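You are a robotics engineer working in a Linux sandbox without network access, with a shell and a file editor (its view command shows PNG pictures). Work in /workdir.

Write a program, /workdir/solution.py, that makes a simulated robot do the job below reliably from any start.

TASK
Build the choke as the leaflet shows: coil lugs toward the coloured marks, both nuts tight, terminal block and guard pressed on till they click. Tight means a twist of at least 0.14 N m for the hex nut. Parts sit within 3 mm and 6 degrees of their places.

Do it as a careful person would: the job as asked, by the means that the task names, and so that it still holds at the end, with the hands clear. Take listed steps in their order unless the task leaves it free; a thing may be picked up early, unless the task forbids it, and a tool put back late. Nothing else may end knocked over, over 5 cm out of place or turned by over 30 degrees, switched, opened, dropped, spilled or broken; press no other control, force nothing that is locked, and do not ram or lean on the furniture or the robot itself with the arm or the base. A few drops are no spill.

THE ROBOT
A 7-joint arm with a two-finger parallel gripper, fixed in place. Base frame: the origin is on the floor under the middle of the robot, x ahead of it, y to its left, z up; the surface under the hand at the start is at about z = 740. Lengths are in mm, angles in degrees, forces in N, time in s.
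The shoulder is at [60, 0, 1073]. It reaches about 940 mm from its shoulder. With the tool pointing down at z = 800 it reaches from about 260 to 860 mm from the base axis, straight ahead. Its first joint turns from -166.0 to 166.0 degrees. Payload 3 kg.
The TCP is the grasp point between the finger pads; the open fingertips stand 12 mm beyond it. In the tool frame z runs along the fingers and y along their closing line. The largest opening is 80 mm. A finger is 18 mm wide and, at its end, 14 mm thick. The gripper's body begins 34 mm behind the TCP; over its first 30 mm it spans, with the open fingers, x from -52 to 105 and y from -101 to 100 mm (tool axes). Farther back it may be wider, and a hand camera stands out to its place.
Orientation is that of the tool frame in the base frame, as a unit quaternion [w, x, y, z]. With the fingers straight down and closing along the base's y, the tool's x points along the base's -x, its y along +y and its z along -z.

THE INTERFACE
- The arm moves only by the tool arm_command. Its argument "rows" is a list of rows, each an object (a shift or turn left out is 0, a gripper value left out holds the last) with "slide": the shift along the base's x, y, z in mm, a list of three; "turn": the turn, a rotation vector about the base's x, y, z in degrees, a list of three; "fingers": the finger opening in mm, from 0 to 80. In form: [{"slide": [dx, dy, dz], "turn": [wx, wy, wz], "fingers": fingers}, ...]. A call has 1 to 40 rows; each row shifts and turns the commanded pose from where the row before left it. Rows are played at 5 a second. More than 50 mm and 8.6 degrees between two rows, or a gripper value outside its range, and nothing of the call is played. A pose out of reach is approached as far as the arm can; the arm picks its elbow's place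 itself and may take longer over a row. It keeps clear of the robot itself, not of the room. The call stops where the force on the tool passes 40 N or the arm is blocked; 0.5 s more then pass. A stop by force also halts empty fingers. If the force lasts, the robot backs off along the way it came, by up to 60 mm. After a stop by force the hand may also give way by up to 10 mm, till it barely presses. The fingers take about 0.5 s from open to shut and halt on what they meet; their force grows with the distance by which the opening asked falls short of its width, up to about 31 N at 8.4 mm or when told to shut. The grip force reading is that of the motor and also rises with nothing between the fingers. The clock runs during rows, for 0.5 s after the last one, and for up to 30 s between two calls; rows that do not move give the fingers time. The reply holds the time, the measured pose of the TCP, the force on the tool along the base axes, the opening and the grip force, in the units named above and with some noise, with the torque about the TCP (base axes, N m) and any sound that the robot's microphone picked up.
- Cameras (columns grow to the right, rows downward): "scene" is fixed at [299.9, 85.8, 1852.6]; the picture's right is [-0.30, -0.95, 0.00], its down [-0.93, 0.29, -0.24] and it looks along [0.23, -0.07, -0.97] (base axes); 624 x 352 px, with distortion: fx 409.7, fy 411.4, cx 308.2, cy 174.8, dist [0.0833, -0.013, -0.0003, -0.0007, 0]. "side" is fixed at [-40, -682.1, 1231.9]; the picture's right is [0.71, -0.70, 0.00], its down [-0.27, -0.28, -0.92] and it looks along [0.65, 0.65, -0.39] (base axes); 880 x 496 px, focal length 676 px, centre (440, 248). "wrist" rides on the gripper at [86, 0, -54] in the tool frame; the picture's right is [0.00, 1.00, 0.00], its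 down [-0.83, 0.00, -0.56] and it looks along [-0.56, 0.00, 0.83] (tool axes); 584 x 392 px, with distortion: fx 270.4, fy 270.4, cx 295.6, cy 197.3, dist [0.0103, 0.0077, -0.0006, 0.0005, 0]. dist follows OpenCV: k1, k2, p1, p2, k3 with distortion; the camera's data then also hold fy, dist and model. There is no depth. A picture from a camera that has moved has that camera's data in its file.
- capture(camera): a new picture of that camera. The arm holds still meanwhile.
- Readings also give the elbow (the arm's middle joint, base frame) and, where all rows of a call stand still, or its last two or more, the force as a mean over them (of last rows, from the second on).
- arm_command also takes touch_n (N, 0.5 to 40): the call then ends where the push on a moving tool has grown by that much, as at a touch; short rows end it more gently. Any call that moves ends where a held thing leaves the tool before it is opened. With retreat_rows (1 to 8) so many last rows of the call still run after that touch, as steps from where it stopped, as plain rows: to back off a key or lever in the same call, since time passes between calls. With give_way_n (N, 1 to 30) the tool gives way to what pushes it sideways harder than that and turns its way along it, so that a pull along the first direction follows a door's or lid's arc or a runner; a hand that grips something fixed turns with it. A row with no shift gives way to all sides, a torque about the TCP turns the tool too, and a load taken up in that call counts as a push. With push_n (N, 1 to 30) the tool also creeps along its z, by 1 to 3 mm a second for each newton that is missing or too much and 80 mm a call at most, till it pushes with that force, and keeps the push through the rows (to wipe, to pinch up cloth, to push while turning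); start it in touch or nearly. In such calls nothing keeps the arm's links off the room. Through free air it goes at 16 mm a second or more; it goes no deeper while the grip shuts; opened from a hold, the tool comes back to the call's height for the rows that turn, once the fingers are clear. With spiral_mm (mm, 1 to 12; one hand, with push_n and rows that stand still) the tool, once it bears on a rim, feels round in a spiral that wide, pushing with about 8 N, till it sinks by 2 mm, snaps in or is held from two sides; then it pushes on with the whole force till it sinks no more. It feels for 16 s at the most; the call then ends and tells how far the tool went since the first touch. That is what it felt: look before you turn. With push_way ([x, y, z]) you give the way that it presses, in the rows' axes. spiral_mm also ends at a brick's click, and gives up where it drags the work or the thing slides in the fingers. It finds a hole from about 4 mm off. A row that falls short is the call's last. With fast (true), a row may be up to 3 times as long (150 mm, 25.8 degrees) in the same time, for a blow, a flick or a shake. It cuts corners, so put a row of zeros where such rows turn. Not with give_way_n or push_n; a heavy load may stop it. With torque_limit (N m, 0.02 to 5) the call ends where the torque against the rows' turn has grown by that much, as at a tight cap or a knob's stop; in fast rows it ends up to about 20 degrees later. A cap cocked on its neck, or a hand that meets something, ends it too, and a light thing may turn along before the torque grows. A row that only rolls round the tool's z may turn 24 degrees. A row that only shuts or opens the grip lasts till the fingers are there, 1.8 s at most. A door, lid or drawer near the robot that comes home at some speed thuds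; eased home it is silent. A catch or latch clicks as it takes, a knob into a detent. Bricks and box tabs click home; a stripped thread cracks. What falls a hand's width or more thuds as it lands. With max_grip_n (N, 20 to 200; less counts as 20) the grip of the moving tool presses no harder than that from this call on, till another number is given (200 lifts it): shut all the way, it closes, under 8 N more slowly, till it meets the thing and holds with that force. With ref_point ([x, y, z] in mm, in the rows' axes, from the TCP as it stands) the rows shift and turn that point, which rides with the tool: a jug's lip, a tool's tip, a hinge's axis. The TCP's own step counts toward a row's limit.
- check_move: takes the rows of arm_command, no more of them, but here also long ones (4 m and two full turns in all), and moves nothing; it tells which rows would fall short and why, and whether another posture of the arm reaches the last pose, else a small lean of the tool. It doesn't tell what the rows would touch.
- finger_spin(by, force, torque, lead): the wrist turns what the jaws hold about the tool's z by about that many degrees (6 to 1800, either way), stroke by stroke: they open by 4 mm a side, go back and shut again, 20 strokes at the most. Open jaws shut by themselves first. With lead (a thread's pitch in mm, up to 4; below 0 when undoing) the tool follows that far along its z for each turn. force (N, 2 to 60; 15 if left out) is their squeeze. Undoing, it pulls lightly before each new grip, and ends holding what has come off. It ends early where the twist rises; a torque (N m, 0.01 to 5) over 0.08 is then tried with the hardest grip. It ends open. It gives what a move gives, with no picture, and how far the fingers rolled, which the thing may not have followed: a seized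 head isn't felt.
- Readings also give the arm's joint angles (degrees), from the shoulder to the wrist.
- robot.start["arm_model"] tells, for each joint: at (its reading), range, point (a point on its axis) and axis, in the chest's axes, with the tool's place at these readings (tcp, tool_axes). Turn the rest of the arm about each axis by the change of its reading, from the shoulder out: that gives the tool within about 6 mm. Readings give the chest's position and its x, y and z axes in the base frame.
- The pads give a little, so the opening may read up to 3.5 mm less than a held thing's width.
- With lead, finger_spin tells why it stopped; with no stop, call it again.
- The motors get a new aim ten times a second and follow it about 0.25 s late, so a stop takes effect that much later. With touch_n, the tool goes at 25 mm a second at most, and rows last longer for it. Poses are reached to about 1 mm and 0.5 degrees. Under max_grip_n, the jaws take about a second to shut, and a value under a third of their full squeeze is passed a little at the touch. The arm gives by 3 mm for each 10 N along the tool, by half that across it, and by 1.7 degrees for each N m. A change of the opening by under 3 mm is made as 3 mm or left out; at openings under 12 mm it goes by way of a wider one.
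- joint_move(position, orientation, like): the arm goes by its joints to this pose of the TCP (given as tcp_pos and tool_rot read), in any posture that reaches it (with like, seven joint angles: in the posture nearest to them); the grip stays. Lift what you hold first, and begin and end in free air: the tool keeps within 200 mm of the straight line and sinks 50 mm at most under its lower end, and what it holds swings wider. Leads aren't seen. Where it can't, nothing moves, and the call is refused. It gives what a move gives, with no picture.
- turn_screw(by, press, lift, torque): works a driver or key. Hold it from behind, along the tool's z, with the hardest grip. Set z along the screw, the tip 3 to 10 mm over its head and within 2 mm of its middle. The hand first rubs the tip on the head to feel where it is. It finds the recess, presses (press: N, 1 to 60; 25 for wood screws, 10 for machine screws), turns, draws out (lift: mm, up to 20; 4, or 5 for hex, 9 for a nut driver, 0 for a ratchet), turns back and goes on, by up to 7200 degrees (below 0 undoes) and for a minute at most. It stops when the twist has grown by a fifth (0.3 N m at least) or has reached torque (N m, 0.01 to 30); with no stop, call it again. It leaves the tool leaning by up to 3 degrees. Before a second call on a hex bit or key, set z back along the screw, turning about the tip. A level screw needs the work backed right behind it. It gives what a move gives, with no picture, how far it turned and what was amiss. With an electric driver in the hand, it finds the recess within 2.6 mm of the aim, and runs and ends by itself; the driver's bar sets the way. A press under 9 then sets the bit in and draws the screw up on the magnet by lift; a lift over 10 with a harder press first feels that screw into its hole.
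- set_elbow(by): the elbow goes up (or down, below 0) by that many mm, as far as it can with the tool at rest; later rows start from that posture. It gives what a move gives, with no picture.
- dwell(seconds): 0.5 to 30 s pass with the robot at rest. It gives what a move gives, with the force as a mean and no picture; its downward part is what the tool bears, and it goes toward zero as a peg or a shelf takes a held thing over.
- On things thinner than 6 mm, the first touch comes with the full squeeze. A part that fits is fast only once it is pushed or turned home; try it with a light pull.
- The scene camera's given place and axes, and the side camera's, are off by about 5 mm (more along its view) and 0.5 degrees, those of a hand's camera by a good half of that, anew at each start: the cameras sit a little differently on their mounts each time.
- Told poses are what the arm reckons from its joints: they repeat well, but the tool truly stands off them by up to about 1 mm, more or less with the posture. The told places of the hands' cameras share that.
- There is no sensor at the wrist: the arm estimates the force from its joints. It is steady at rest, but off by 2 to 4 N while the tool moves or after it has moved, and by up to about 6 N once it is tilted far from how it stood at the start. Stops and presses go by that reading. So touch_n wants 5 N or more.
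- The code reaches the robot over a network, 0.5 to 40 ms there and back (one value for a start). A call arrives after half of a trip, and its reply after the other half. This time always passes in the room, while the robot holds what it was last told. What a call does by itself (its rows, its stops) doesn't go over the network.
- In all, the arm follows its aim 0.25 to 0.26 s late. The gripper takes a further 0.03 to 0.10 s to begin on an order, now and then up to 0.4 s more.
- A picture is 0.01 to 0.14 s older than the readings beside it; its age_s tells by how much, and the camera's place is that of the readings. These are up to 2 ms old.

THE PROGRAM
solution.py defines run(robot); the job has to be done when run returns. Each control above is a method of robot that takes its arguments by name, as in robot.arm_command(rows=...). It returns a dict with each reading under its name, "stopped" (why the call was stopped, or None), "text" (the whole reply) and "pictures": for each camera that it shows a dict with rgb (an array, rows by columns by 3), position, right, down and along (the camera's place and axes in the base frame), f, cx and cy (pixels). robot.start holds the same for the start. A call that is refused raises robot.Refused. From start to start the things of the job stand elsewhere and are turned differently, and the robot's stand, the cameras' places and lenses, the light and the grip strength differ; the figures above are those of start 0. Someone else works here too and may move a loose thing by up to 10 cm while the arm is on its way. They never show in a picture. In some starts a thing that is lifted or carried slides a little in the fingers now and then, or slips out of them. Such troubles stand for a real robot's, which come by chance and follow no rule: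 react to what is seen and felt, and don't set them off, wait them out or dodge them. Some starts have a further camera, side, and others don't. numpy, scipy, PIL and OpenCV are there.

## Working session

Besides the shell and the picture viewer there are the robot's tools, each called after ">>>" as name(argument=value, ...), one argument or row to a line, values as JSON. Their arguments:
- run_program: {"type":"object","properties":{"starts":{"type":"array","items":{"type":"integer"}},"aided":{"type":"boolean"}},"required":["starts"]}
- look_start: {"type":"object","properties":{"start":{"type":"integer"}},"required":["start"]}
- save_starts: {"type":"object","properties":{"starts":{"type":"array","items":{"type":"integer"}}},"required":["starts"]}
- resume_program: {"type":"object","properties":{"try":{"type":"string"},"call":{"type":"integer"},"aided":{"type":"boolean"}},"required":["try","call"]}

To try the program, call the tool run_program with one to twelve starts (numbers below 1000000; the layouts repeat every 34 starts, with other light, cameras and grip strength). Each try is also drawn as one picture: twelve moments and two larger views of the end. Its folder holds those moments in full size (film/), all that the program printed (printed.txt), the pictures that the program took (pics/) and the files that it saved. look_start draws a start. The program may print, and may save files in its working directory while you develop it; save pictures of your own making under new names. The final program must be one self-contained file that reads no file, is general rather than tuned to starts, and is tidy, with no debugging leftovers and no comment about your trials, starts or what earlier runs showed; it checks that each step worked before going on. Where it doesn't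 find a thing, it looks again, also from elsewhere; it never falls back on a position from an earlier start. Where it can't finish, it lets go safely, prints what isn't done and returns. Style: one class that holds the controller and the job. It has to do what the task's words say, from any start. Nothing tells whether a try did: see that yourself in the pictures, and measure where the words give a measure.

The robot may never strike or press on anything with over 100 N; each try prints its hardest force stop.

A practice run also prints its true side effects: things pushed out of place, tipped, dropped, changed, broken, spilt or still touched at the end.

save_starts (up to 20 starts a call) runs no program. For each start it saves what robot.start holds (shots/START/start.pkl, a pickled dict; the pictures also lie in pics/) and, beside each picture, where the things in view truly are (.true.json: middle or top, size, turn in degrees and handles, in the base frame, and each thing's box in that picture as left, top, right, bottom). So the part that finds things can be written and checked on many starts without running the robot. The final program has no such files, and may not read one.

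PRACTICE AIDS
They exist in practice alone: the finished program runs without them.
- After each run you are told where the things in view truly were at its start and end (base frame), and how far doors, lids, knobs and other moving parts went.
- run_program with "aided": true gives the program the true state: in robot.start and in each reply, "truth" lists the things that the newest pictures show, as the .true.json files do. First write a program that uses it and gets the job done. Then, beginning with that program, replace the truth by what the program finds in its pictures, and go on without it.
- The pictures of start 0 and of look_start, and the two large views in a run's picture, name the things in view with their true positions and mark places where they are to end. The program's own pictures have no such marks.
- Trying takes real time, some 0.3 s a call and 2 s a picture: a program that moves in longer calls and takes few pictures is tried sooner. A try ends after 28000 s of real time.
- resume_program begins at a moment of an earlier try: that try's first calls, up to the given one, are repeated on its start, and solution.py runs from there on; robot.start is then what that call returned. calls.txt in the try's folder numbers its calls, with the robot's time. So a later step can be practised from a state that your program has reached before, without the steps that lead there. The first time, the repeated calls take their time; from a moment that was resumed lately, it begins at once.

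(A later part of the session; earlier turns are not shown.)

View /workdir/v/a.png

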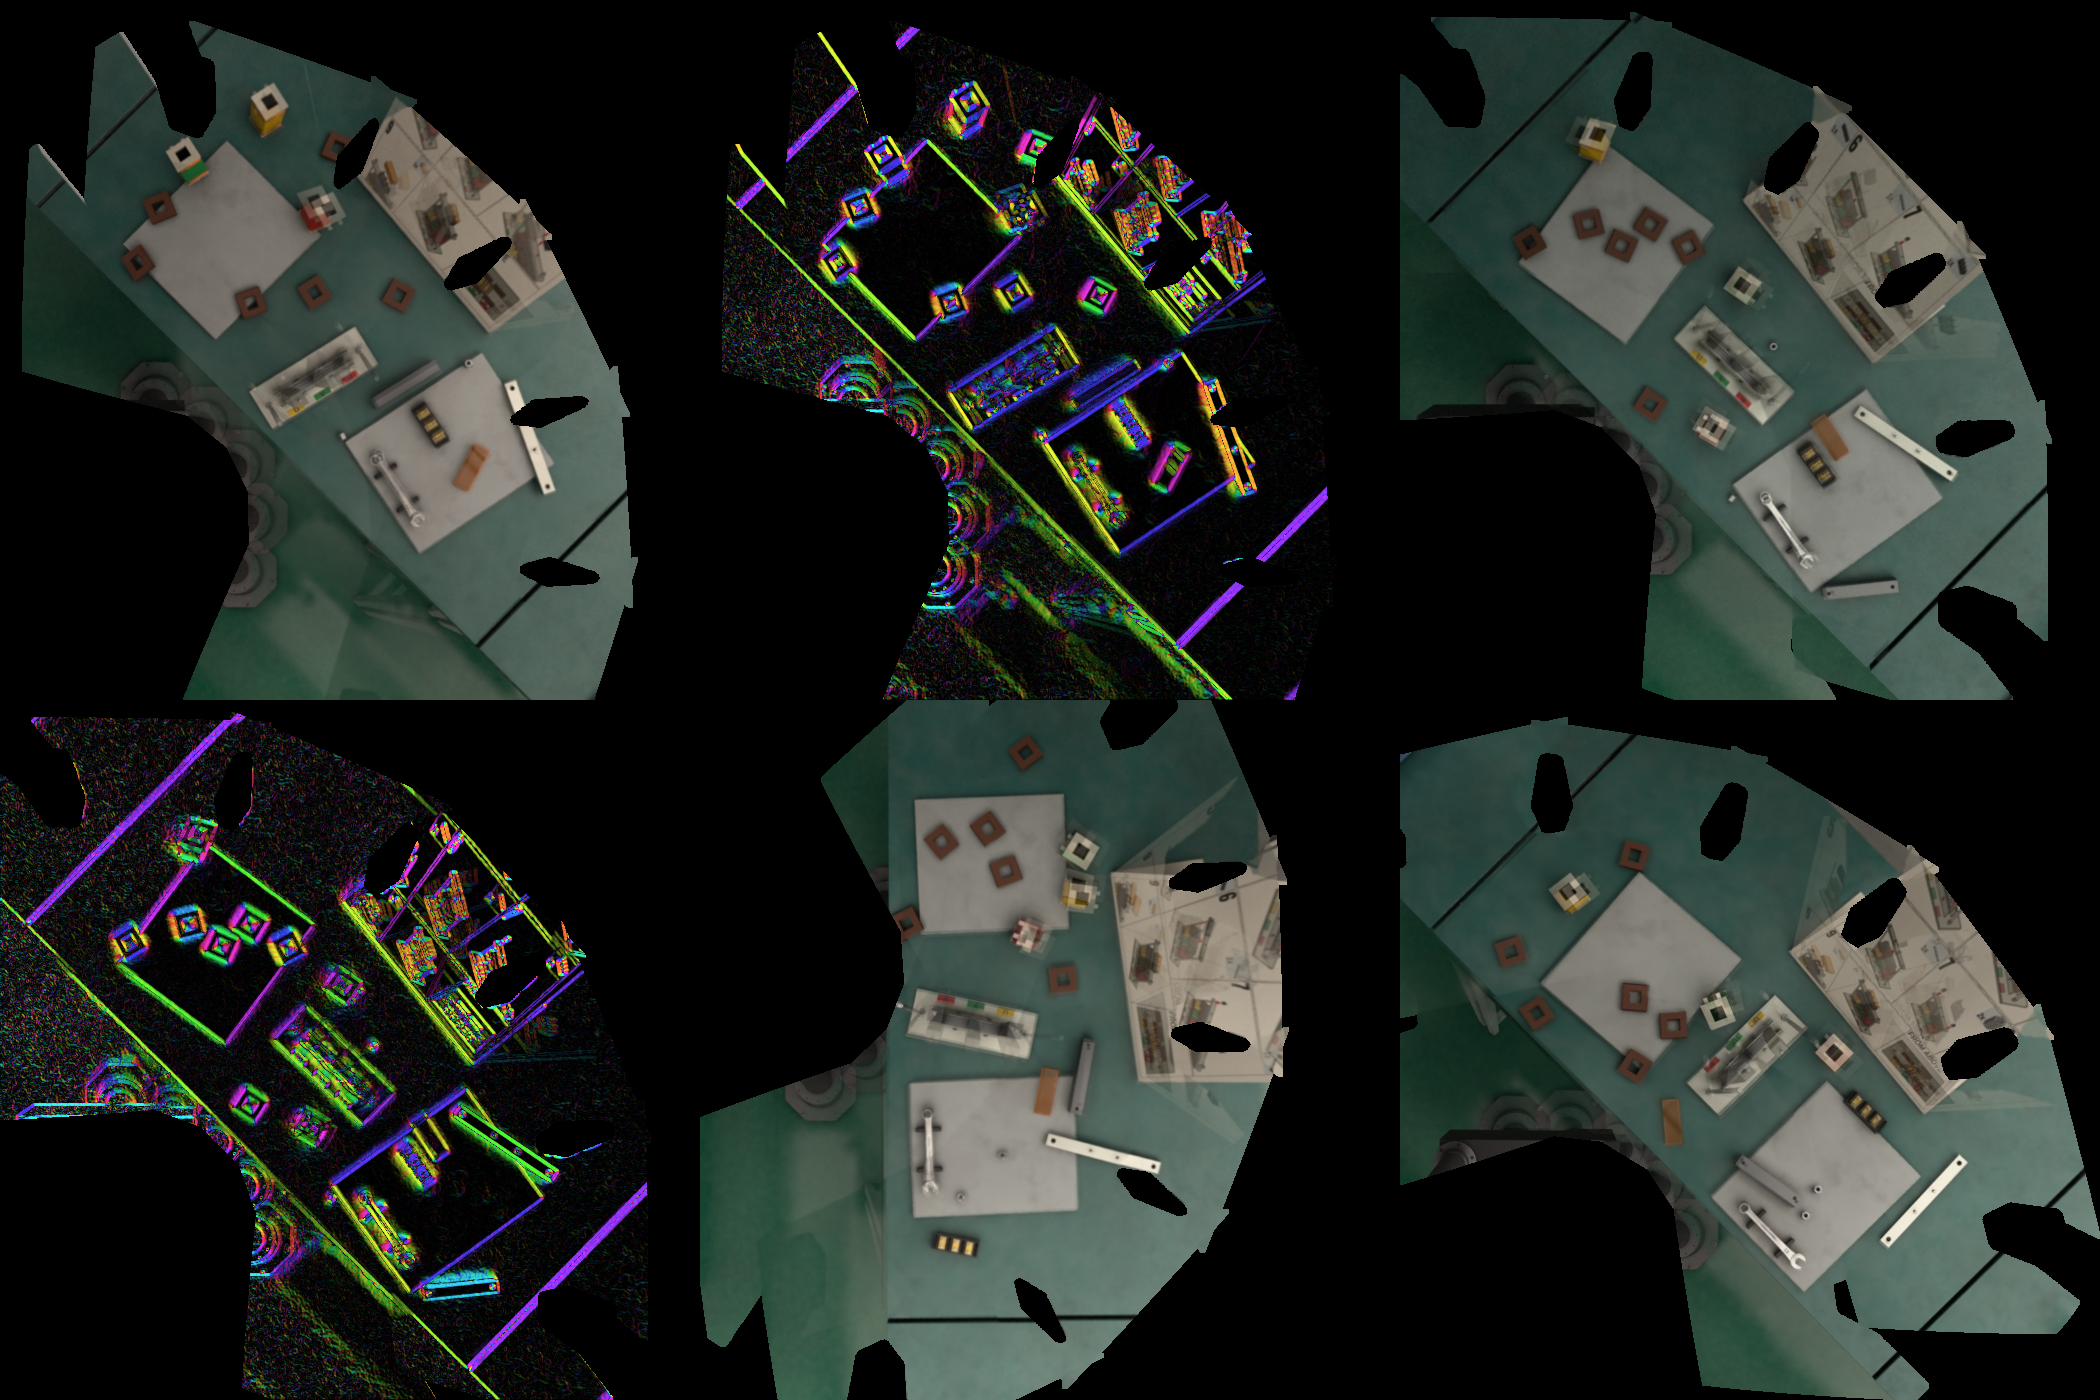

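```bash
cd /workdir && ls && wc -l src/*.py
```

```text
M0.npy
M1.npy
__pycache__
cal0.pkl
dev.py
devsol.py
f2.py
f3.py
f4.py
fitdims.py
geo.py
log0.pkl
log1.pkl
mk.py
n.sh
pics
runs
shots
show.py
sol.py
solution.py
src
start0
surv.py
sv.py
t1.py
tr.py
v
x.py
  194 src/a_geometry.py
  142 src/b_parts.py
  144 src/c_vision.py
   47 src/d_search.py
   71 src/e_arm.py
  511 src/f_control.py
 1109 total
```

```bash
cd /workdir && cat src/a_geometry.py src/b_parts.py
```

```text
"""Builds the three-phase choke that the leaflet shows, guided by the wrist camera.

Lengths are in mm and angles in degrees unless a name says otherwise.  A pose is a 4x4 matrix.
"""
from functools import lru_cache
from types import SimpleNamespace

import cv2
import numpy as np
from scipy.fft import fft2, ifft2, next_fast_len
from scipy.spatial import ConvexHull
from scipy.spatial.transform import Rotation

UP = np.array([0., 0., 1.])


# ---------------------------------------------------------------- poses

def pose(rot=None, pos=(0, 0, 0)):
    T = np.eye(4)
    if rot is not None:
        T[:3, :3] = rot
    T[:3, 3] = pos
    return T


def shift(x=0., y=0., z=0.):
    return pose(None, (x, y, z))


def turn(axis, degrees):
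    i, j = {'x': (1, 2), 'y': (2, 0), 'z': (0, 1)}[axis]
    c, s = np.cos(np.radians(degrees)), np.sin(np.radians(degrees))
    T = np.eye(4)
    T[i, i], T[i, j], T[j, i], T[j, j] = c, -s, s, c
    return T


def inv(T):
    return pose(T[:3, :3].T, -T[:3, :3].T @ T[:3, 3])


def apply(T, points):
    return np.asarray(points, float) @ T[:3, :3].T + T[:3, 3]


def rotation(vector):
    return cv2.Rodrigues(np.radians(np.asarray(vector, float)))[0]


def rotvec(R):
    return np.degrees(Rotation.from_matrix(R[:3, :3]).as_rotvec())


def twist(x):
    return pose(rotation(x[3:]), x[:3])


def untwist(T):
    return np.r_[T[:3, 3], rotvec(T)]


def step_between(A, B):
    """The shift and the turn, along the base's axes, that take pose A to pose B."""
    return np.r_[B[:3, 3] - A[:3, 3], rotvec(B[:3, :3] @ A[:3, :3].T)]


def stepped(T, step):
    return pose(rotation(step[3:]) @ T[:3, :3], T[:3, 3] + step[:3])


def unit(v):
    return v / (np.linalg.norm(v, axis=-1, keepdims=True) + 1e-12)


def angle(a, b):
    return np.degrees(np.arccos(np.clip(unit(a) @ unit(b), -1, 1)))


def swing(a, b):
    """The smallest turn that takes direction a to direction b, as a rotation vector."""
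    return unit(np.cross(a, b)) * angle(a, b)


def heading(v):
    return np.degrees(np.arctan2(v[1], v[0]))


def wrap(degrees, middle=0.):
    return (degrees - middle + 180) % 360 - 180 + middle


def gap(A, B):
    return np.linalg.norm(A[:3, 3] - B[:3, 3])


# ---------------------------------------------------------------- shapes

def rect(x, y, w, d):
    return [(x - w / 2, y - d / 2), (x + w / 2, y - d / 2), (x + w / 2, y + d / 2), (x - w / 2, y + d / 2)]


def ngon(x, y, r, n=8, start=0.):
    return [(x + r * np.cos(a), y + r * np.sin(a)) for a in np.radians(start + np.arange(n) * 360 / n)]


def prism(corners, z0, z1):
    """The corners of an upright prism: those of its foot, then those of its top."""
    return np.array([(*p, z) for z in (z0, z1) for p in corners], float)


def taper(*levels):
    """The corners of a solid between rectangles given as (z, x0, x1, y0, y1)."""
    return np.array([(x, y, z) for z, x0, x1, y0, y1 in levels
                     for x, y in ((x0, y0), (x1, y0), (x1, y1), (x0, y1))], float)


def loop(corners, z):
    return [((*a, z), (*b, z)) for a, b in zip(corners, corners[1:] + corners[:1])]


def cage(solid):
    """The edges of a prism or a taper."""
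    n = len(solid) // 2
    return [(solid[a], solid[b]) for i in range(n)
            for a, b in ((i, (i + 1) % n), (n + i, n + (i + 1) % n), (i, n + i))]


def along_lines(lines, spacing):
    """Points spread along the lines, and the line's direction at each."""
    lines = np.array(lines, float)
    span = lines[:, 1] - lines[:, 0]
    counts = np.maximum(1, np.round(np.linalg.norm(span, axis=1) / spacing - .3)).astype(int)
    which = np.repeat(np.arange(len(lines)), counts)
    part = np.concatenate([(np.arange(n) + .75) / (n + .5) for n in counts])
    return lines[which, 0] + span[which] * part[:, None], unit(span[which])


def make_shape(solids, lines=None, posts=(), spacing=3.):
    """A body made of convex solids.  Lines and round posts (x, y, r, z0, z1) are what a camera sees of it."""
    faces = [np.unique(ConvexHull(s).equations.round(5), axis=0) for s in solids]
    most = max(map(len, faces))
    frame = [edge for s in solids for edge in cage(s)]
    corners = np.concatenate(solids)
    points, directions = along_lines(lines or frame, spacing)
    return SimpleNamespace(
        solids=solids, corners=corners, low=corners.min(0), high=corners.max(0),
        planes=np.array([np.r_[f, np.tile(f[:1], (most - len(f), 1))] for f in faces]),
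        frame=np.r_[corners, along_lines(frame, max(spacing, 4.))[0]],
        radius=np.linalg.norm(corners, axis=1).max(),
        points=points, directions=directions, posts=posts)


def outside(shape, points):
    """How far each point, given in the shape's frame, is outside it at least."""
    return (shape.planes[..., :3] @ points.T + shape.planes[..., 3:]).max(1).min(0)


def clearance(a, A, b, B, enough=30.):
    """The room between shape a at pose A and shape b at pose B; below 0 where they overlap."""
    room = enough
    if gap(A, B) < a.radius + b.radius + enough:
        for shape, points in ((b, apply(inv(B) @ A, a.frame)), (a, apply(inv(A) @ B, b.frame))):
            near = ((points > shape.low - enough) & (points < shape.high + enough)).all(1)
            if near.any():
                room = min(room, outside(shape, points[near]).min())
    return room


def hidden(shape, eye, points, grow):
    """Which points the shape, grown by some mm, hides from the eye (all in the shape's frame)."""
    normals = shape.planes[..., :3]
    room = (grow - shape.planes[..., 3] - normals @ eye)[..., None]
    rate = normals @ (points - eye).T
    rate[np.abs(rate) < 1e-9] = 1e-9
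    reach = room / rate
    enter = np.where(rate < 0, reach, 0).max(1).clip(0, None)
    leave = np.where(rate > 0, reach, 1).min(1).clip(None, 1)
    return (enter < leave).any(0)


def outline(shape, eye):
    """The points and directions of a shape's edges, with the sides of its posts as seen from the eye."""
    points, directions = [shape.points], [shape.directions]
    for x, y, r, z0, z1 in shape.posts:
        toward = eye[:2] - (x, y)
        half = np.arccos(min(r / (np.linalg.norm(toward) + 1e-9), 1))
        z = np.linspace(z0, z1, max(3, int((z1 - z0) / 3)))
        for a in np.arctan2(toward[1], toward[0]) + np.array([-half, half]):
            points.append(np.c_[np.full(len(z), x + r * np.cos(a)), np.full(len(z), y + r * np.sin(a)), z])
            directions.append(np.tile(UP, (len(z), 1)))
    return np.concatenate(points), np.concatenate(directions)


# ---------------------------------------------------------------- the parts and the hand

LIMB_X = {'yellow': -62., 'green': 0., 'red': 62.}
STUD_X, STUD_TOP, LIMB_TOP, PIN_TOP = 105., 137., 90., 99.
THREAD_PITCH = 1.25
BOARD_TOP = 8.


def core_shape():
    """The origin lies on the bench under the middle limb; the marks are on the side of -y."""
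    solids = [prism(rect(0, 0, 250, 90), 0, 5.8), prism(rect(0, 0, 146, 24), 6, 27.5)]
    solids += [prism(rect(0, side * 13.4, 166, 2.8), 6, 24.5) for side in (-1, 1)]
    lines, posts = loop(rect(0, 0, 248.5, 88.7), 5.8), []
    for x in LIMB_X.values():
        solids.append(prism(rect(x, 0, 22, 24), 27.5, LIMB_TOP - .6))
        lines += cage(solids[-1]) + loop(rect(x, -37, 36, 14.9), 5.8)
    for side in (-1, 1):
        solids += [prism(ngon(side * STUD_X, 0, 4), 6, STUD_TOP - .3), prism(ngon(side * 62, 0, 3), 89, PIN_TOP - .6)]
        lines += loop(ngon(side * STUD_X, 0, 3.1, 10), STUD_TOP - .3) + loop(ngon(side * 62, 0, 2.9), PIN_TOP - .6)
        posts += [(side * STUD_X, 0, 3.9, 16, STUD_TOP - 4), (side * 62, 0, 3, LIMB_TOP + 1, PIN_TOP - 2)]
    return make_shape(solids, lines, posts)


def collar_shape():
    walls = [rect(side * 18.3, 0, 13.4, 52) for side in (-1, 1)] + [rect(0, side * 19.3, 50, 13.4) for side in (-1, 1)]
    lines = cage(prism(rect(0, 0, 50, 52), -3.9, 3.9)) + cage(prism(rect(0, 0, 23, 25), -3.9, 3.9))
    return make_shape([prism(wall, -4, 4) for wall in walls], lines, spacing=2.5)


def coil_shape():
    """The lugs stand out toward -y, under the top flange."""
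    flange = rect(0, 0, 48.2, 50.2)
    lugs = [rect(side * 12, -29, 7.2, 10) for side in (-1, 1)]
    solids = [prism(flange, 21.5, 23), prism(flange, -23, -21.5), prism(rect(0, 0, 45, 47), -21.5, 21.5)]
    lines = loop(flange, 23) + loop(rect(0, 0, 22.7, 24.7), 23) + loop(flange, -22)
    return make_shape(solids + [prism(lug, 17.6, 18.6) for lug in lugs],
                      lines + [edge for lug in lugs for edge in loop(lug, 18.6)], spacing=2.5)


def yoke_shape():
    body = prism(rect(0, 0, 145.6, 23.7), -10.9, 10.9)
    holes = [edge for x in (-62, 62) for z in (-11, 11) for edge in loop(ngon(x, 0, 3.6, 12), z)]
    return make_shape([body], cage(body) + holes)


def bar_shape():
    body = prism(rect(0, 0, 235.5, 23.6), -4, 4)
    pegs = [ngon(x, 0, 3, 10) for x in (-28, 28)]
    lines = cage(body) + [edge for peg in pegs for edge in loop(peg, 10.3)]
    lines += [edge for x in (-STUD_X, STUD_X) for z in (-4, 4) for edge in loop(ngon(x, 0, 4.75, 16), z)]
    return make_shape([body] + [prism(peg, 4, 10.5) for peg in pegs], lines, [(x, 0, 3, 5, 9) for x in (-28, 28)])


def nut_shape():
    """Two of its flats face along y."""
    body = prism(ngon(0, 0, 7.5, 6), -6, 6)
    bore = ngon(0, 0, 4.2, 16)
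    return make_shape([body], cage(body) + loop(bore, -6) + loop(bore, 6), spacing=1.6)


def block_shape():
    solids = [prism(rect(0, 0, 90, 32), -7, 7)] + [prism(rect(x, 0, 3, 25.8), 7, 17) for x in (-40, -13.5, 13.5, 40)]
    lines = [edge for s in solids for edge in cage(s)]
    for x in (-27, 0, 27):
        lines += loop(rect(x, 0, 12.4, 24.3), 8.4)
        solids += [prism(ngon(x, y, 4.2), 7, 12) for y in (-6, 6)]
    return make_shape(solids, lines)


def guard_shape():
    return make_shape([prism(rect(0, 0, 89.9, 33), -7.4, 7.4)])


def turns(axis, count):
    return [turn(axis, k * 360 / count) for k in range(count)]


def both_ways_up(poses):
    return poses + [T @ turn('x', 180) for T in poses]


def kind(shape, size, alike, grips=()):
    """size: of its main body; alike: the turns that leave it the same; grips: (closing line, width, where)."""
    return SimpleNamespace(shape=shape, half=np.array(size) / 2, alike=alike,
                           grips=[(np.array(line, float), width, np.array(at, float)) for line, width, at in grips])


X, Y, Z, MIDDLE = (1, 0, 0), (0, 1, 0), (0, 0, 1), (0, 0, 0)
NUT_GRIPS = [(T[:3, axis], width, MIDDLE) for axis, width in ((1, 13), (0, 15)) for T in turns('z', 6)[:3]]
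KINDS = {
    'core': kind(core_shape(), (250, 90, 0), [np.eye(4)]),
    'collar': kind(collar_shape(), (50, 52, 8), both_ways_up(turns('z', 2)), [(Y, 52, MIDDLE), (X, 50, MIDDLE)]),
    'coil': kind(coil_shape(), (48, 50, 46), [np.eye(4)], [(Y, 59, (0, -4.5, 17)), (X, 48, (0, 0, 14))]),
    'yoke': kind(yoke_shape(), (146, 24, 22), both_ways_up(turns('z', 2)), [(Y, 24, MIDDLE), (Z, 22, MIDDLE)]),
    'bar': kind(bar_shape(), (236, 24, 8), turns('z', 2), [(Y, 24, MIDDLE)]),
    'nut': kind(nut_shape(), (14, 14, 12), both_ways_up(turns('z', 6)), NUT_GRIPS),
    'block': kind(block_shape(), (90, 32, 14), turns('z', 2), [(Y, 32, MIDDLE)]),
    'guard': kind(guard_shape(), (90, 33, 15), turns('z', 2), [(Y, 33, MIDDLE)]),
}


def step(name, kind, seat, rim, on='core', colour=None):
    """seat: the part's place in the core's frame; rim: the height at which it meets what guides it there."""
    return SimpleNamespace(name=name, kind=kind, seat=shift(*seat), rim=rim, on=on, colour=colour)


STEPS = (
    [step(f'lower collar at the {c} mark', 'collar', (x, 0, 32), LIMB_TOP) for c, x in LIMB_X.items()]
    + [step(f'{c} coil', 'coil', (x, 0, 59), LIMB_TOP, colour=c) for c, x in LIMB_X.items()]
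    + [step(f'upper collar at the {c} mark', 'collar', (x, 0, 86), LIMB_TOP) for c, x in LIMB_X.items()]
    + [step('iron yoke', 'yoke', (0, 0, 101), PIN_TOP), step('clamp bar', 'bar', (0, 0, 116), STUD_TOP)]
    + [step(f'nut at the {c} end', 'nut', (x, 0, 126), STUD_TOP) for c, x in (('yellow', -STUD_X), ('red', STUD_X))]
    + [step('terminal block', 'block', (0, 0, 127), 127., on='bar'),
       step('terminal guard', 'guard', (0, 0, 141.5), 144., on='block')])

DOWN = turn('y', 180)
FINGERTIP, PAD_MIDDLE = 12., 3.
CAMERA = shift(85.4, 0, -54.4) @ turn('y', -34.27) @ turn('z', 90)
PALM = make_shape([
    taper((-34, -17, 17, -101, 100), (-62, -24, 24, -104, 102)),
    taper((-62, -24, 24, -104, 102), (-100, -31, 31, -104, 102)),
    taper((-43, -52, -24, -22, 22), (-88, -52, -24, -22, 22)),
    apply(CAMERA, prism(rect(0, 0, 26, 26), -25, 0)),
    taper((-61, 78, 90, -6, 6), (-85, 18, 30, -6, 6)),
    taper((-100, -46, 46, -90, 50), (-160, -46, 46, -90, 50)),
    prism(ngon(0, 0, 56), -285, -160)], spacing=8.)


@lru_cache(maxsize=None)
def fingers(opening):
    pieces = (taper((FINGERTIP, -9, 9, 0, 14), (-7, -9, 9, 0, 15)),
              taper((-7, -9, 9, 6, 15), (-26, -10.5, 10.5, 17, 26.5)),
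              taper((-26, -10.5, 10.5, 17, 26.5), (-34, -10.5, 10.5, 0, 26.5)))
    return make_shape([(piece + (0, opening / 2, 0)) * (1, side, 1) for piece in pieces for side in (-1, 1)])


def thing(kind, T, colour=None, shape=None, margin=3.):
    """Something in the room; margin is the room that the hand leaves around it."""
    return SimpleNamespace(kind=kind, pose=T, colour=colour, shape=shape or KINDS[kind].shape, margin=margin,
                           seated=False)
```

```bash
cd /workdir && cat src/c_vision.py src/d_search.py src/e_arm.py
```

```text
# ---------------------------------------------------------------- fitting shapes to pictures

def make_view(picture, mount, opening):
    """A wrist picture.  mount: how the camera truly sits against its told place."""
    u, _, vt = np.linalg.svd(np.array([picture['right'], picture['down'], picture['along']], float).T)
    told = pose(u @ vt, picture['position'])
    return SimpleNamespace(
        rgb=picture['rgb'], told=told, camera=told @ mount, tool=told @ inv(CAMERA), opening=round(opening),
        size=np.array(picture['rgb'].shape[1::-1]), centre=np.array([picture['cx'], picture['cy']]),
        focal=np.array([picture['f'], picture.get('fy', picture['f'])]),
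        dist=np.array(picture.get('dist', np.zeros(5)), float), blockers=[])


def lens(view, points):
    """The pixels of points given in the camera's frame."""
    x, y = np.moveaxis(np.clip(points[..., :2] / np.maximum(points[..., 2:], 1.), -3, 3), -1, 0)
    k1, k2, p1, p2, k3 = view.dist
    r2 = np.minimum(x * x + y * y, 2.2)
    gain = 1 + r2 * (k1 + r2 * (k2 + r2 * k3))
    return view.centre + view.focal * np.stack([x * gain + 2 * p1 * x * y + p2 * (r2 + 2 * x * x),
                                                y * gain + p1 * (r2 + 2 * y * y) + 2 * p2 * x * y], -1)


def project(view, points):
    return lens(view, apply(inv(view.camera), points))


def sample(image, pixels):
    """The image's values at a grid of pixels."""
    return cv2.remap(image, np.asarray(pixels, np.float32), None, cv2.INTER_LINEAR, borderMode=cv2.BORDER_REPLICATE)


def in_sight(view, points, others=()):
    """Which points of the room are in the picture, with neither the hand nor another thing before them."""
    local = apply(inv(view.camera), points)
    pixels = lens(view, local)
    seen = (local[:, 2] > 25) & (pixels > 4).all(1) & (pixels < view.size - 5).all(1)
    eye = view.camera[:3, 3]
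    blockers = [(fingers(view.opening), view.tool, 1.)] + [(o.shape, o.pose, .8) for o in (*view.blockers, *others)]
    for shape, T, grow in blockers:
        if seen.any():
            rays = points[seen] - eye
            nearest = np.clip(rays @ (T[:3, 3] - eye) / (rays * rays).sum(1), 0, 1)
            if np.linalg.norm(eye + rays * nearest[:, None] - T[:3, 3], axis=1).min() < shape.radius + 2:
                seen[seen] = ~hidden(shape, apply(inv(T), eye), apply(inv(T), points[seen]), grow)
    return seen


def seen_edges(view, shape, T, others=()):
    """The points and directions, in its own frame, of those edges of a shape that the view shows."""
    eye = apply(inv(T), view.camera[:3, 3])
    points, directions = outline(shape, eye)
    seen = ~hidden(shape, eye, points, -.3)
    seen[seen] = in_sight(view, apply(T, points[seen]), others)
    return points[seen], directions[seen]


def match_edges(view, C, points, directions, reach):
    """Looks across each edge for the picture's edge, at most reach pixels off.  C: the shape in the camera's frame.

    Gives the pixels found, the normals, and a weight from 0 to 1 for how plain each edge is.
    """
    pixels = lens(view, apply(C, points))
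    tangent = unit(lens(view, apply(C, points + .5 * directions)) - pixels)
    normal = tangent[:, ::-1] * (1, -1)
    across = np.arange(-reach - 1.5, reach + 1.6, .5)
    grid = pixels[:, None] + across[None, :, None] * normal[:, None]
    profile = sum(sample(view.rgb, grid + k * tangent[:, None]).astype(np.float32) for k in (-1, 0, 1)) / 3
    profile = (profile[:, 2:] + 2 * profile[:, 1:-1] + profile[:, :-2]) / 4
    slope = np.linalg.norm(profile[:, 2:] - profile[:, :-2], axis=2)
    across, inner = across[3:-3], slope[:, 1:-1]
    peak = (inner >= slope[:, :-2]) & (inner > slope[:, 2:])
    best = (peak * inner / (inner + 15) * np.exp(-(across / reach) ** 2)).argmax(1)
    rows = np.arange(len(best))
    a, b, c = slope[rows, best], slope[rows, best + 1], slope[rows, best + 2]
    offset = across[best] + .25 * np.clip((a - c) / np.minimum(a - 2 * b + c, -1e-6), -1, 1)
    return pixels + offset[:, None] * normal, normal, peak[rows, best] * b * b / (b * b + 50)


def edge_terms(view, C, points, found, normal):
    """The misses in pixels, and how they change with a twist of the shape and with one of the camera."""
    local = apply(C, points)
    miss = ((lens(view, local) - found) * normal).sum(1)
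    side = normal * view.focal / local[:, 2:]
    push = np.c_[side, -(side * local[:, :2]).sum(1) / local[:, 2]]
    own = push @ C[:3, :3]
    return miss, np.c_[own, np.radians(np.cross(points, own))], -np.c_[push, np.radians(np.cross(local, push))]


LOOSE = (30, 30, 30, 30, 30, 30)


def fit(shape, T, views, reaches=(4, 2.5, 1.5), spread=LOOSE, others=(), expected=None):
    """Moves a shape from pose T till its edges lie on those in the views.

    spread: how far it may plausibly be from the expected pose, along and about its own axes.
    Gives the pose and the share of its edges in sight that were found.
    """
    expected = T if expected is None else expected
    stiffness = np.diag(.5 / np.square(spread))
    share = 0.
    for reach in reaches:
        matches = []
        for view in views:
            points, directions = seen_edges(view, shape, T, others)
            if len(points) > 8:
                matches.append((view, points, *match_edges(view, inv(view.camera) @ T, points, directions, reach)))
        if not matches:
            return T, 0.
        plain = np.concatenate([m[4] for m in matches])
        for _ in range(3):
            terms = [edge_terms(view, inv(view.camera) @ T, points, found, normal)
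                     for view, points, found, normal, _ in matches]
            miss, J = (np.concatenate([t[k] for t in terms]) for k in (0, 1))
            weighted = J.T * plain / (1 + (miss / (reach / 4)) ** 2)
            T = T @ twist(-np.linalg.solve(weighted @ J + stiffness,
                                           weighted @ miss + stiffness @ untwist(inv(expected) @ T)))
        share = (plain * np.exp(-(miss / .8) ** 2)).mean()
    return T, share


def calibrate(core, T, views, mount):
    """Finds the core's pose together with how the camera sits on the hand, from views all round the core."""
    stiffness = np.diag(.5 / np.square([30, 30, 2, .2, .2, 30, 3, 3, 3, .4, .4, .4]))
    expected = T
    for reach in (6, 4, 3, 2, 1.5, 1.5):
        matches = []
        for view in views:
            view.camera = view.told @ mount
            points, directions = seen_edges(view, core, T)
            if len(points) > 8:
                matches.append((view, points, *match_edges(view, inv(view.camera) @ T, points, directions, reach)))
        plain = np.concatenate([m[4] for m in matches])
        for _ in range(3):
            terms = [edge_terms(view, inv(view.told @ mount) @ T, points, found, normal)
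                     for view, points, found, normal, _ in matches]
            miss, J = np.concatenate([t[0] for t in terms]), np.concatenate([np.c_[t[1], t[2]] for t in terms])
            weighted = J.T * plain / (1 + (miss / (reach / 4)) ** 2) / 10
            off = np.r_[untwist(inv(expected) @ T), untwist(mount)]
            change = -np.linalg.solve(weighted @ J + stiffness, weighted @ miss + stiffness @ off)
            T, mount = T @ twist(change[:6]), mount @ twist(change[6:])
    return T, mount, (plain * np.exp(-(miss / .8) ** 2)).mean()


# ---------------------------------------------------------------- finding things in pictures

def ground_grid(middle, size, cell):
    """A level grid round a point.  It runs along the base's x from column to column."""
    counts = np.array([next_fast_len(int(s / cell)) for s in size])
    return SimpleNamespace(corner=np.asarray(middle[:2]) - counts * cell / 2, cell=cell, counts=counts)


def from_above(views, grid, z):
    """Lays the views onto a level plane.  Gives its colours, its edges and where it was seen.

    An edge is a complex number: twice the angle of its normal, and up to 1 long for how plain it is.
    """
    x, y = np.meshgrid(*(grid.corner[k] + grid.cell * np.arange(grid.counts[k]) for k in (0, 1)))
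    colours, edges, total = np.zeros((*x.shape, 3), np.float32), np.zeros(x.shape, np.complex64), np.zeros(x.shape)
    for view in views:
        eye = view.camera[:3, 3]
        near = np.hypot(x - eye[0], y - eye[1]) < 1.5 * (eye[2] - z)
        if not near.any():
            continue
        box = tuple(slice(k.min(), k.max() + 1) for k in np.nonzero(near))
        local = apply(inv(view.camera), np.stack([x[box], y[box], np.full(x[box].shape, z)], -1))
        pixels = lens(view, local)
        seen = near[box] & (local[..., 2] > 30) & (sample(free_pixels(view), pixels) > 250)
        weight = cv2.GaussianBlur(cv2.erode(seen.astype(np.float32), np.ones((5, 5))), (5, 5), 0) * seen
        weight *= (200 / np.linalg.norm(local, axis=-1)) ** 8
        rgb = sample(cv2.GaussianBlur(view.rgb, (0, 0), .8), pixels).astype(np.float32)
        gx, gy = (cv2.Sobel(np.log(rgb + 20), -1, *order, scale=1 / 8) for order in ((1, 0), (0, 1)))
        slope = (gx * gx - gy * gy).sum(2) + 2j * (gx * gy).sum(2)
        edges[box] += weight * slope / (np.abs(slope) + .004)
        colours[box] += weight[..., None] * rgb
        total[box] += weight
    divisor = np.maximum(total, 1e-12).astype(np.float32)
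    return SimpleNamespace(colours=colours / divisor[..., None], edges=edges / divisor, seen=total > 1e-9, grid=grid, z=z)


def free_pixels(view):
    """A mask of the picture without its rim and the fingers."""
    mask = np.zeros(view.size[::-1], np.uint8)
    mask[2:-2, 2:-2] = 255
    for solid in fingers(view.opening).solids:
        hull = cv2.convexHull(project(view, apply(view.tool, solid)).astype(np.int32))
        cv2.fillConvexPoly(mask, hull, 0)
        cv2.polylines(mask, [hull], True, 0, 14)
    return mask


# ---------------------------------------------------------------- the arm

def make_arm(start):
    model, chest = start['arm_model'], np.array(start['chest position'], float)
    u, _, vt = np.linalg.svd(np.array(model['tool_axes'], float).T)
    return SimpleNamespace(at=np.array(model['at'], float), range=np.array(model['range'], float),
                           points=np.array(model['point'], float) + chest, axes=unit(np.array(model['axis'], float)),
                           tool=pose(u @ vt, np.array(model['tcp']) + chest))


def forward(arm, joints):
    """For each row of joint angles: the tool's turn and place, and a point and the axis of each joint."""
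    R, p = np.tile(np.eye(3), (len(joints), 1, 1)), np.zeros((len(joints), 3))
    points, axes = [], []
    for point, axis, change in zip(arm.points, arm.axes, np.radians(joints - arm.at).T):
        points.append(R @ point + p)
        axes.append(R @ axis)
        K = np.cross(np.eye(3), axis)
        R = R @ (np.eye(3) + np.sin(change)[:, None, None] * K + (1 - np.cos(change))[:, None, None] * (K @ K))
        p = points[-1] - R @ point
    return R @ arm.tool[:3, :3], R @ arm.tool[:3, 3] + p, np.stack(points, 1), np.stack(axes, 1)


def polar(arm, T):
    """A tool pose as azimuth, radius and height about the shoulder, the wrist's roll, and the lean (two numbers)."""
    out = T[:3, 3] - arm.points[0]
    local = (turn('z', -heading(out)) @ T)[:3, :3]
    lean = swing(-UP, local[:, 2])
    roll = wrap(heading(-(rotation(-lean) @ local)[:, 0]), -arm.range[6].mean())
    return np.array([heading(out), np.hypot(*out[:2]), T[2, 3], roll, *lean[:2]])


def from_polar(arm, values):
    azimuth, radius, z, roll, *lean = values
    return (shift(*arm.points[0, :2]) @ turn('z', azimuth) @ pose(rotation([*lean, 0]), (radius, 0, z))
            @ turn('z', roll) @ DOWN)


def postures(arm, poses):
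    """The joint angles for each tool pose, elbow up, and the degrees left to the nearest joint's limit.

    A pose out of reach has less than none left.
    """
    poses = np.array(poses)
    joints = np.array([[p[0], 20, 0, 110, 0, 50, -p[3]] for p in (polar(arm, T) for T in poses)], float)
    low, high = arm.range.T + ([0, 0, 0, 22, 0, 0, 0], [0] * 7)
    freedom = np.array([1, 1, .1, 1, 1, 1, 1])
    for _ in range(30):
        R, p, points, axes = forward(arm, joints)
        error = np.c_[(poses[:, :3, 3] - p) / 300,
                      Rotation.from_matrix(poses[:, :3, :3] @ R.transpose(0, 2, 1)).as_rotvec()]
        J = np.concatenate([np.cross(axes, p[:, None] - points) / 300, axes], 2)
        solved = np.linalg.solve((J * freedom[:, None]).transpose(0, 2, 1) @ J + 1e-3 * np.eye(6), error[..., None])
        change = np.degrees((J @ solved)[..., 0] * freedom)
        change *= np.minimum(1, 25 / (np.abs(change).max(1, keepdims=True) + 1e-9))
        joints = np.clip(joints + change, low - 3, high + 3)
    spare = np.minimum(joints - low, high - joints).min(1)
    return joints, np.where(np.linalg.norm(error, axis=1) < .004, spare, -10.)


def forearms(arm, joints):
    """For each posture, the middles of balls that cover the wrist and the forearm."""
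    _, _, points, axes = forward(arm, joints)
    wrist, elbow, side = points[:, 5], points[:, 3], axes[:, 5]
    return np.stack([wrist + k * (elbow - wrist) + s * side for k, s in
                     ((0, -65), (0, 0), (0, 65), (.25, -45), (.25, 45), (.5, 0), (.75, 0), (1, 0))], 1)


FOREARM_RADIUS = 62.
```

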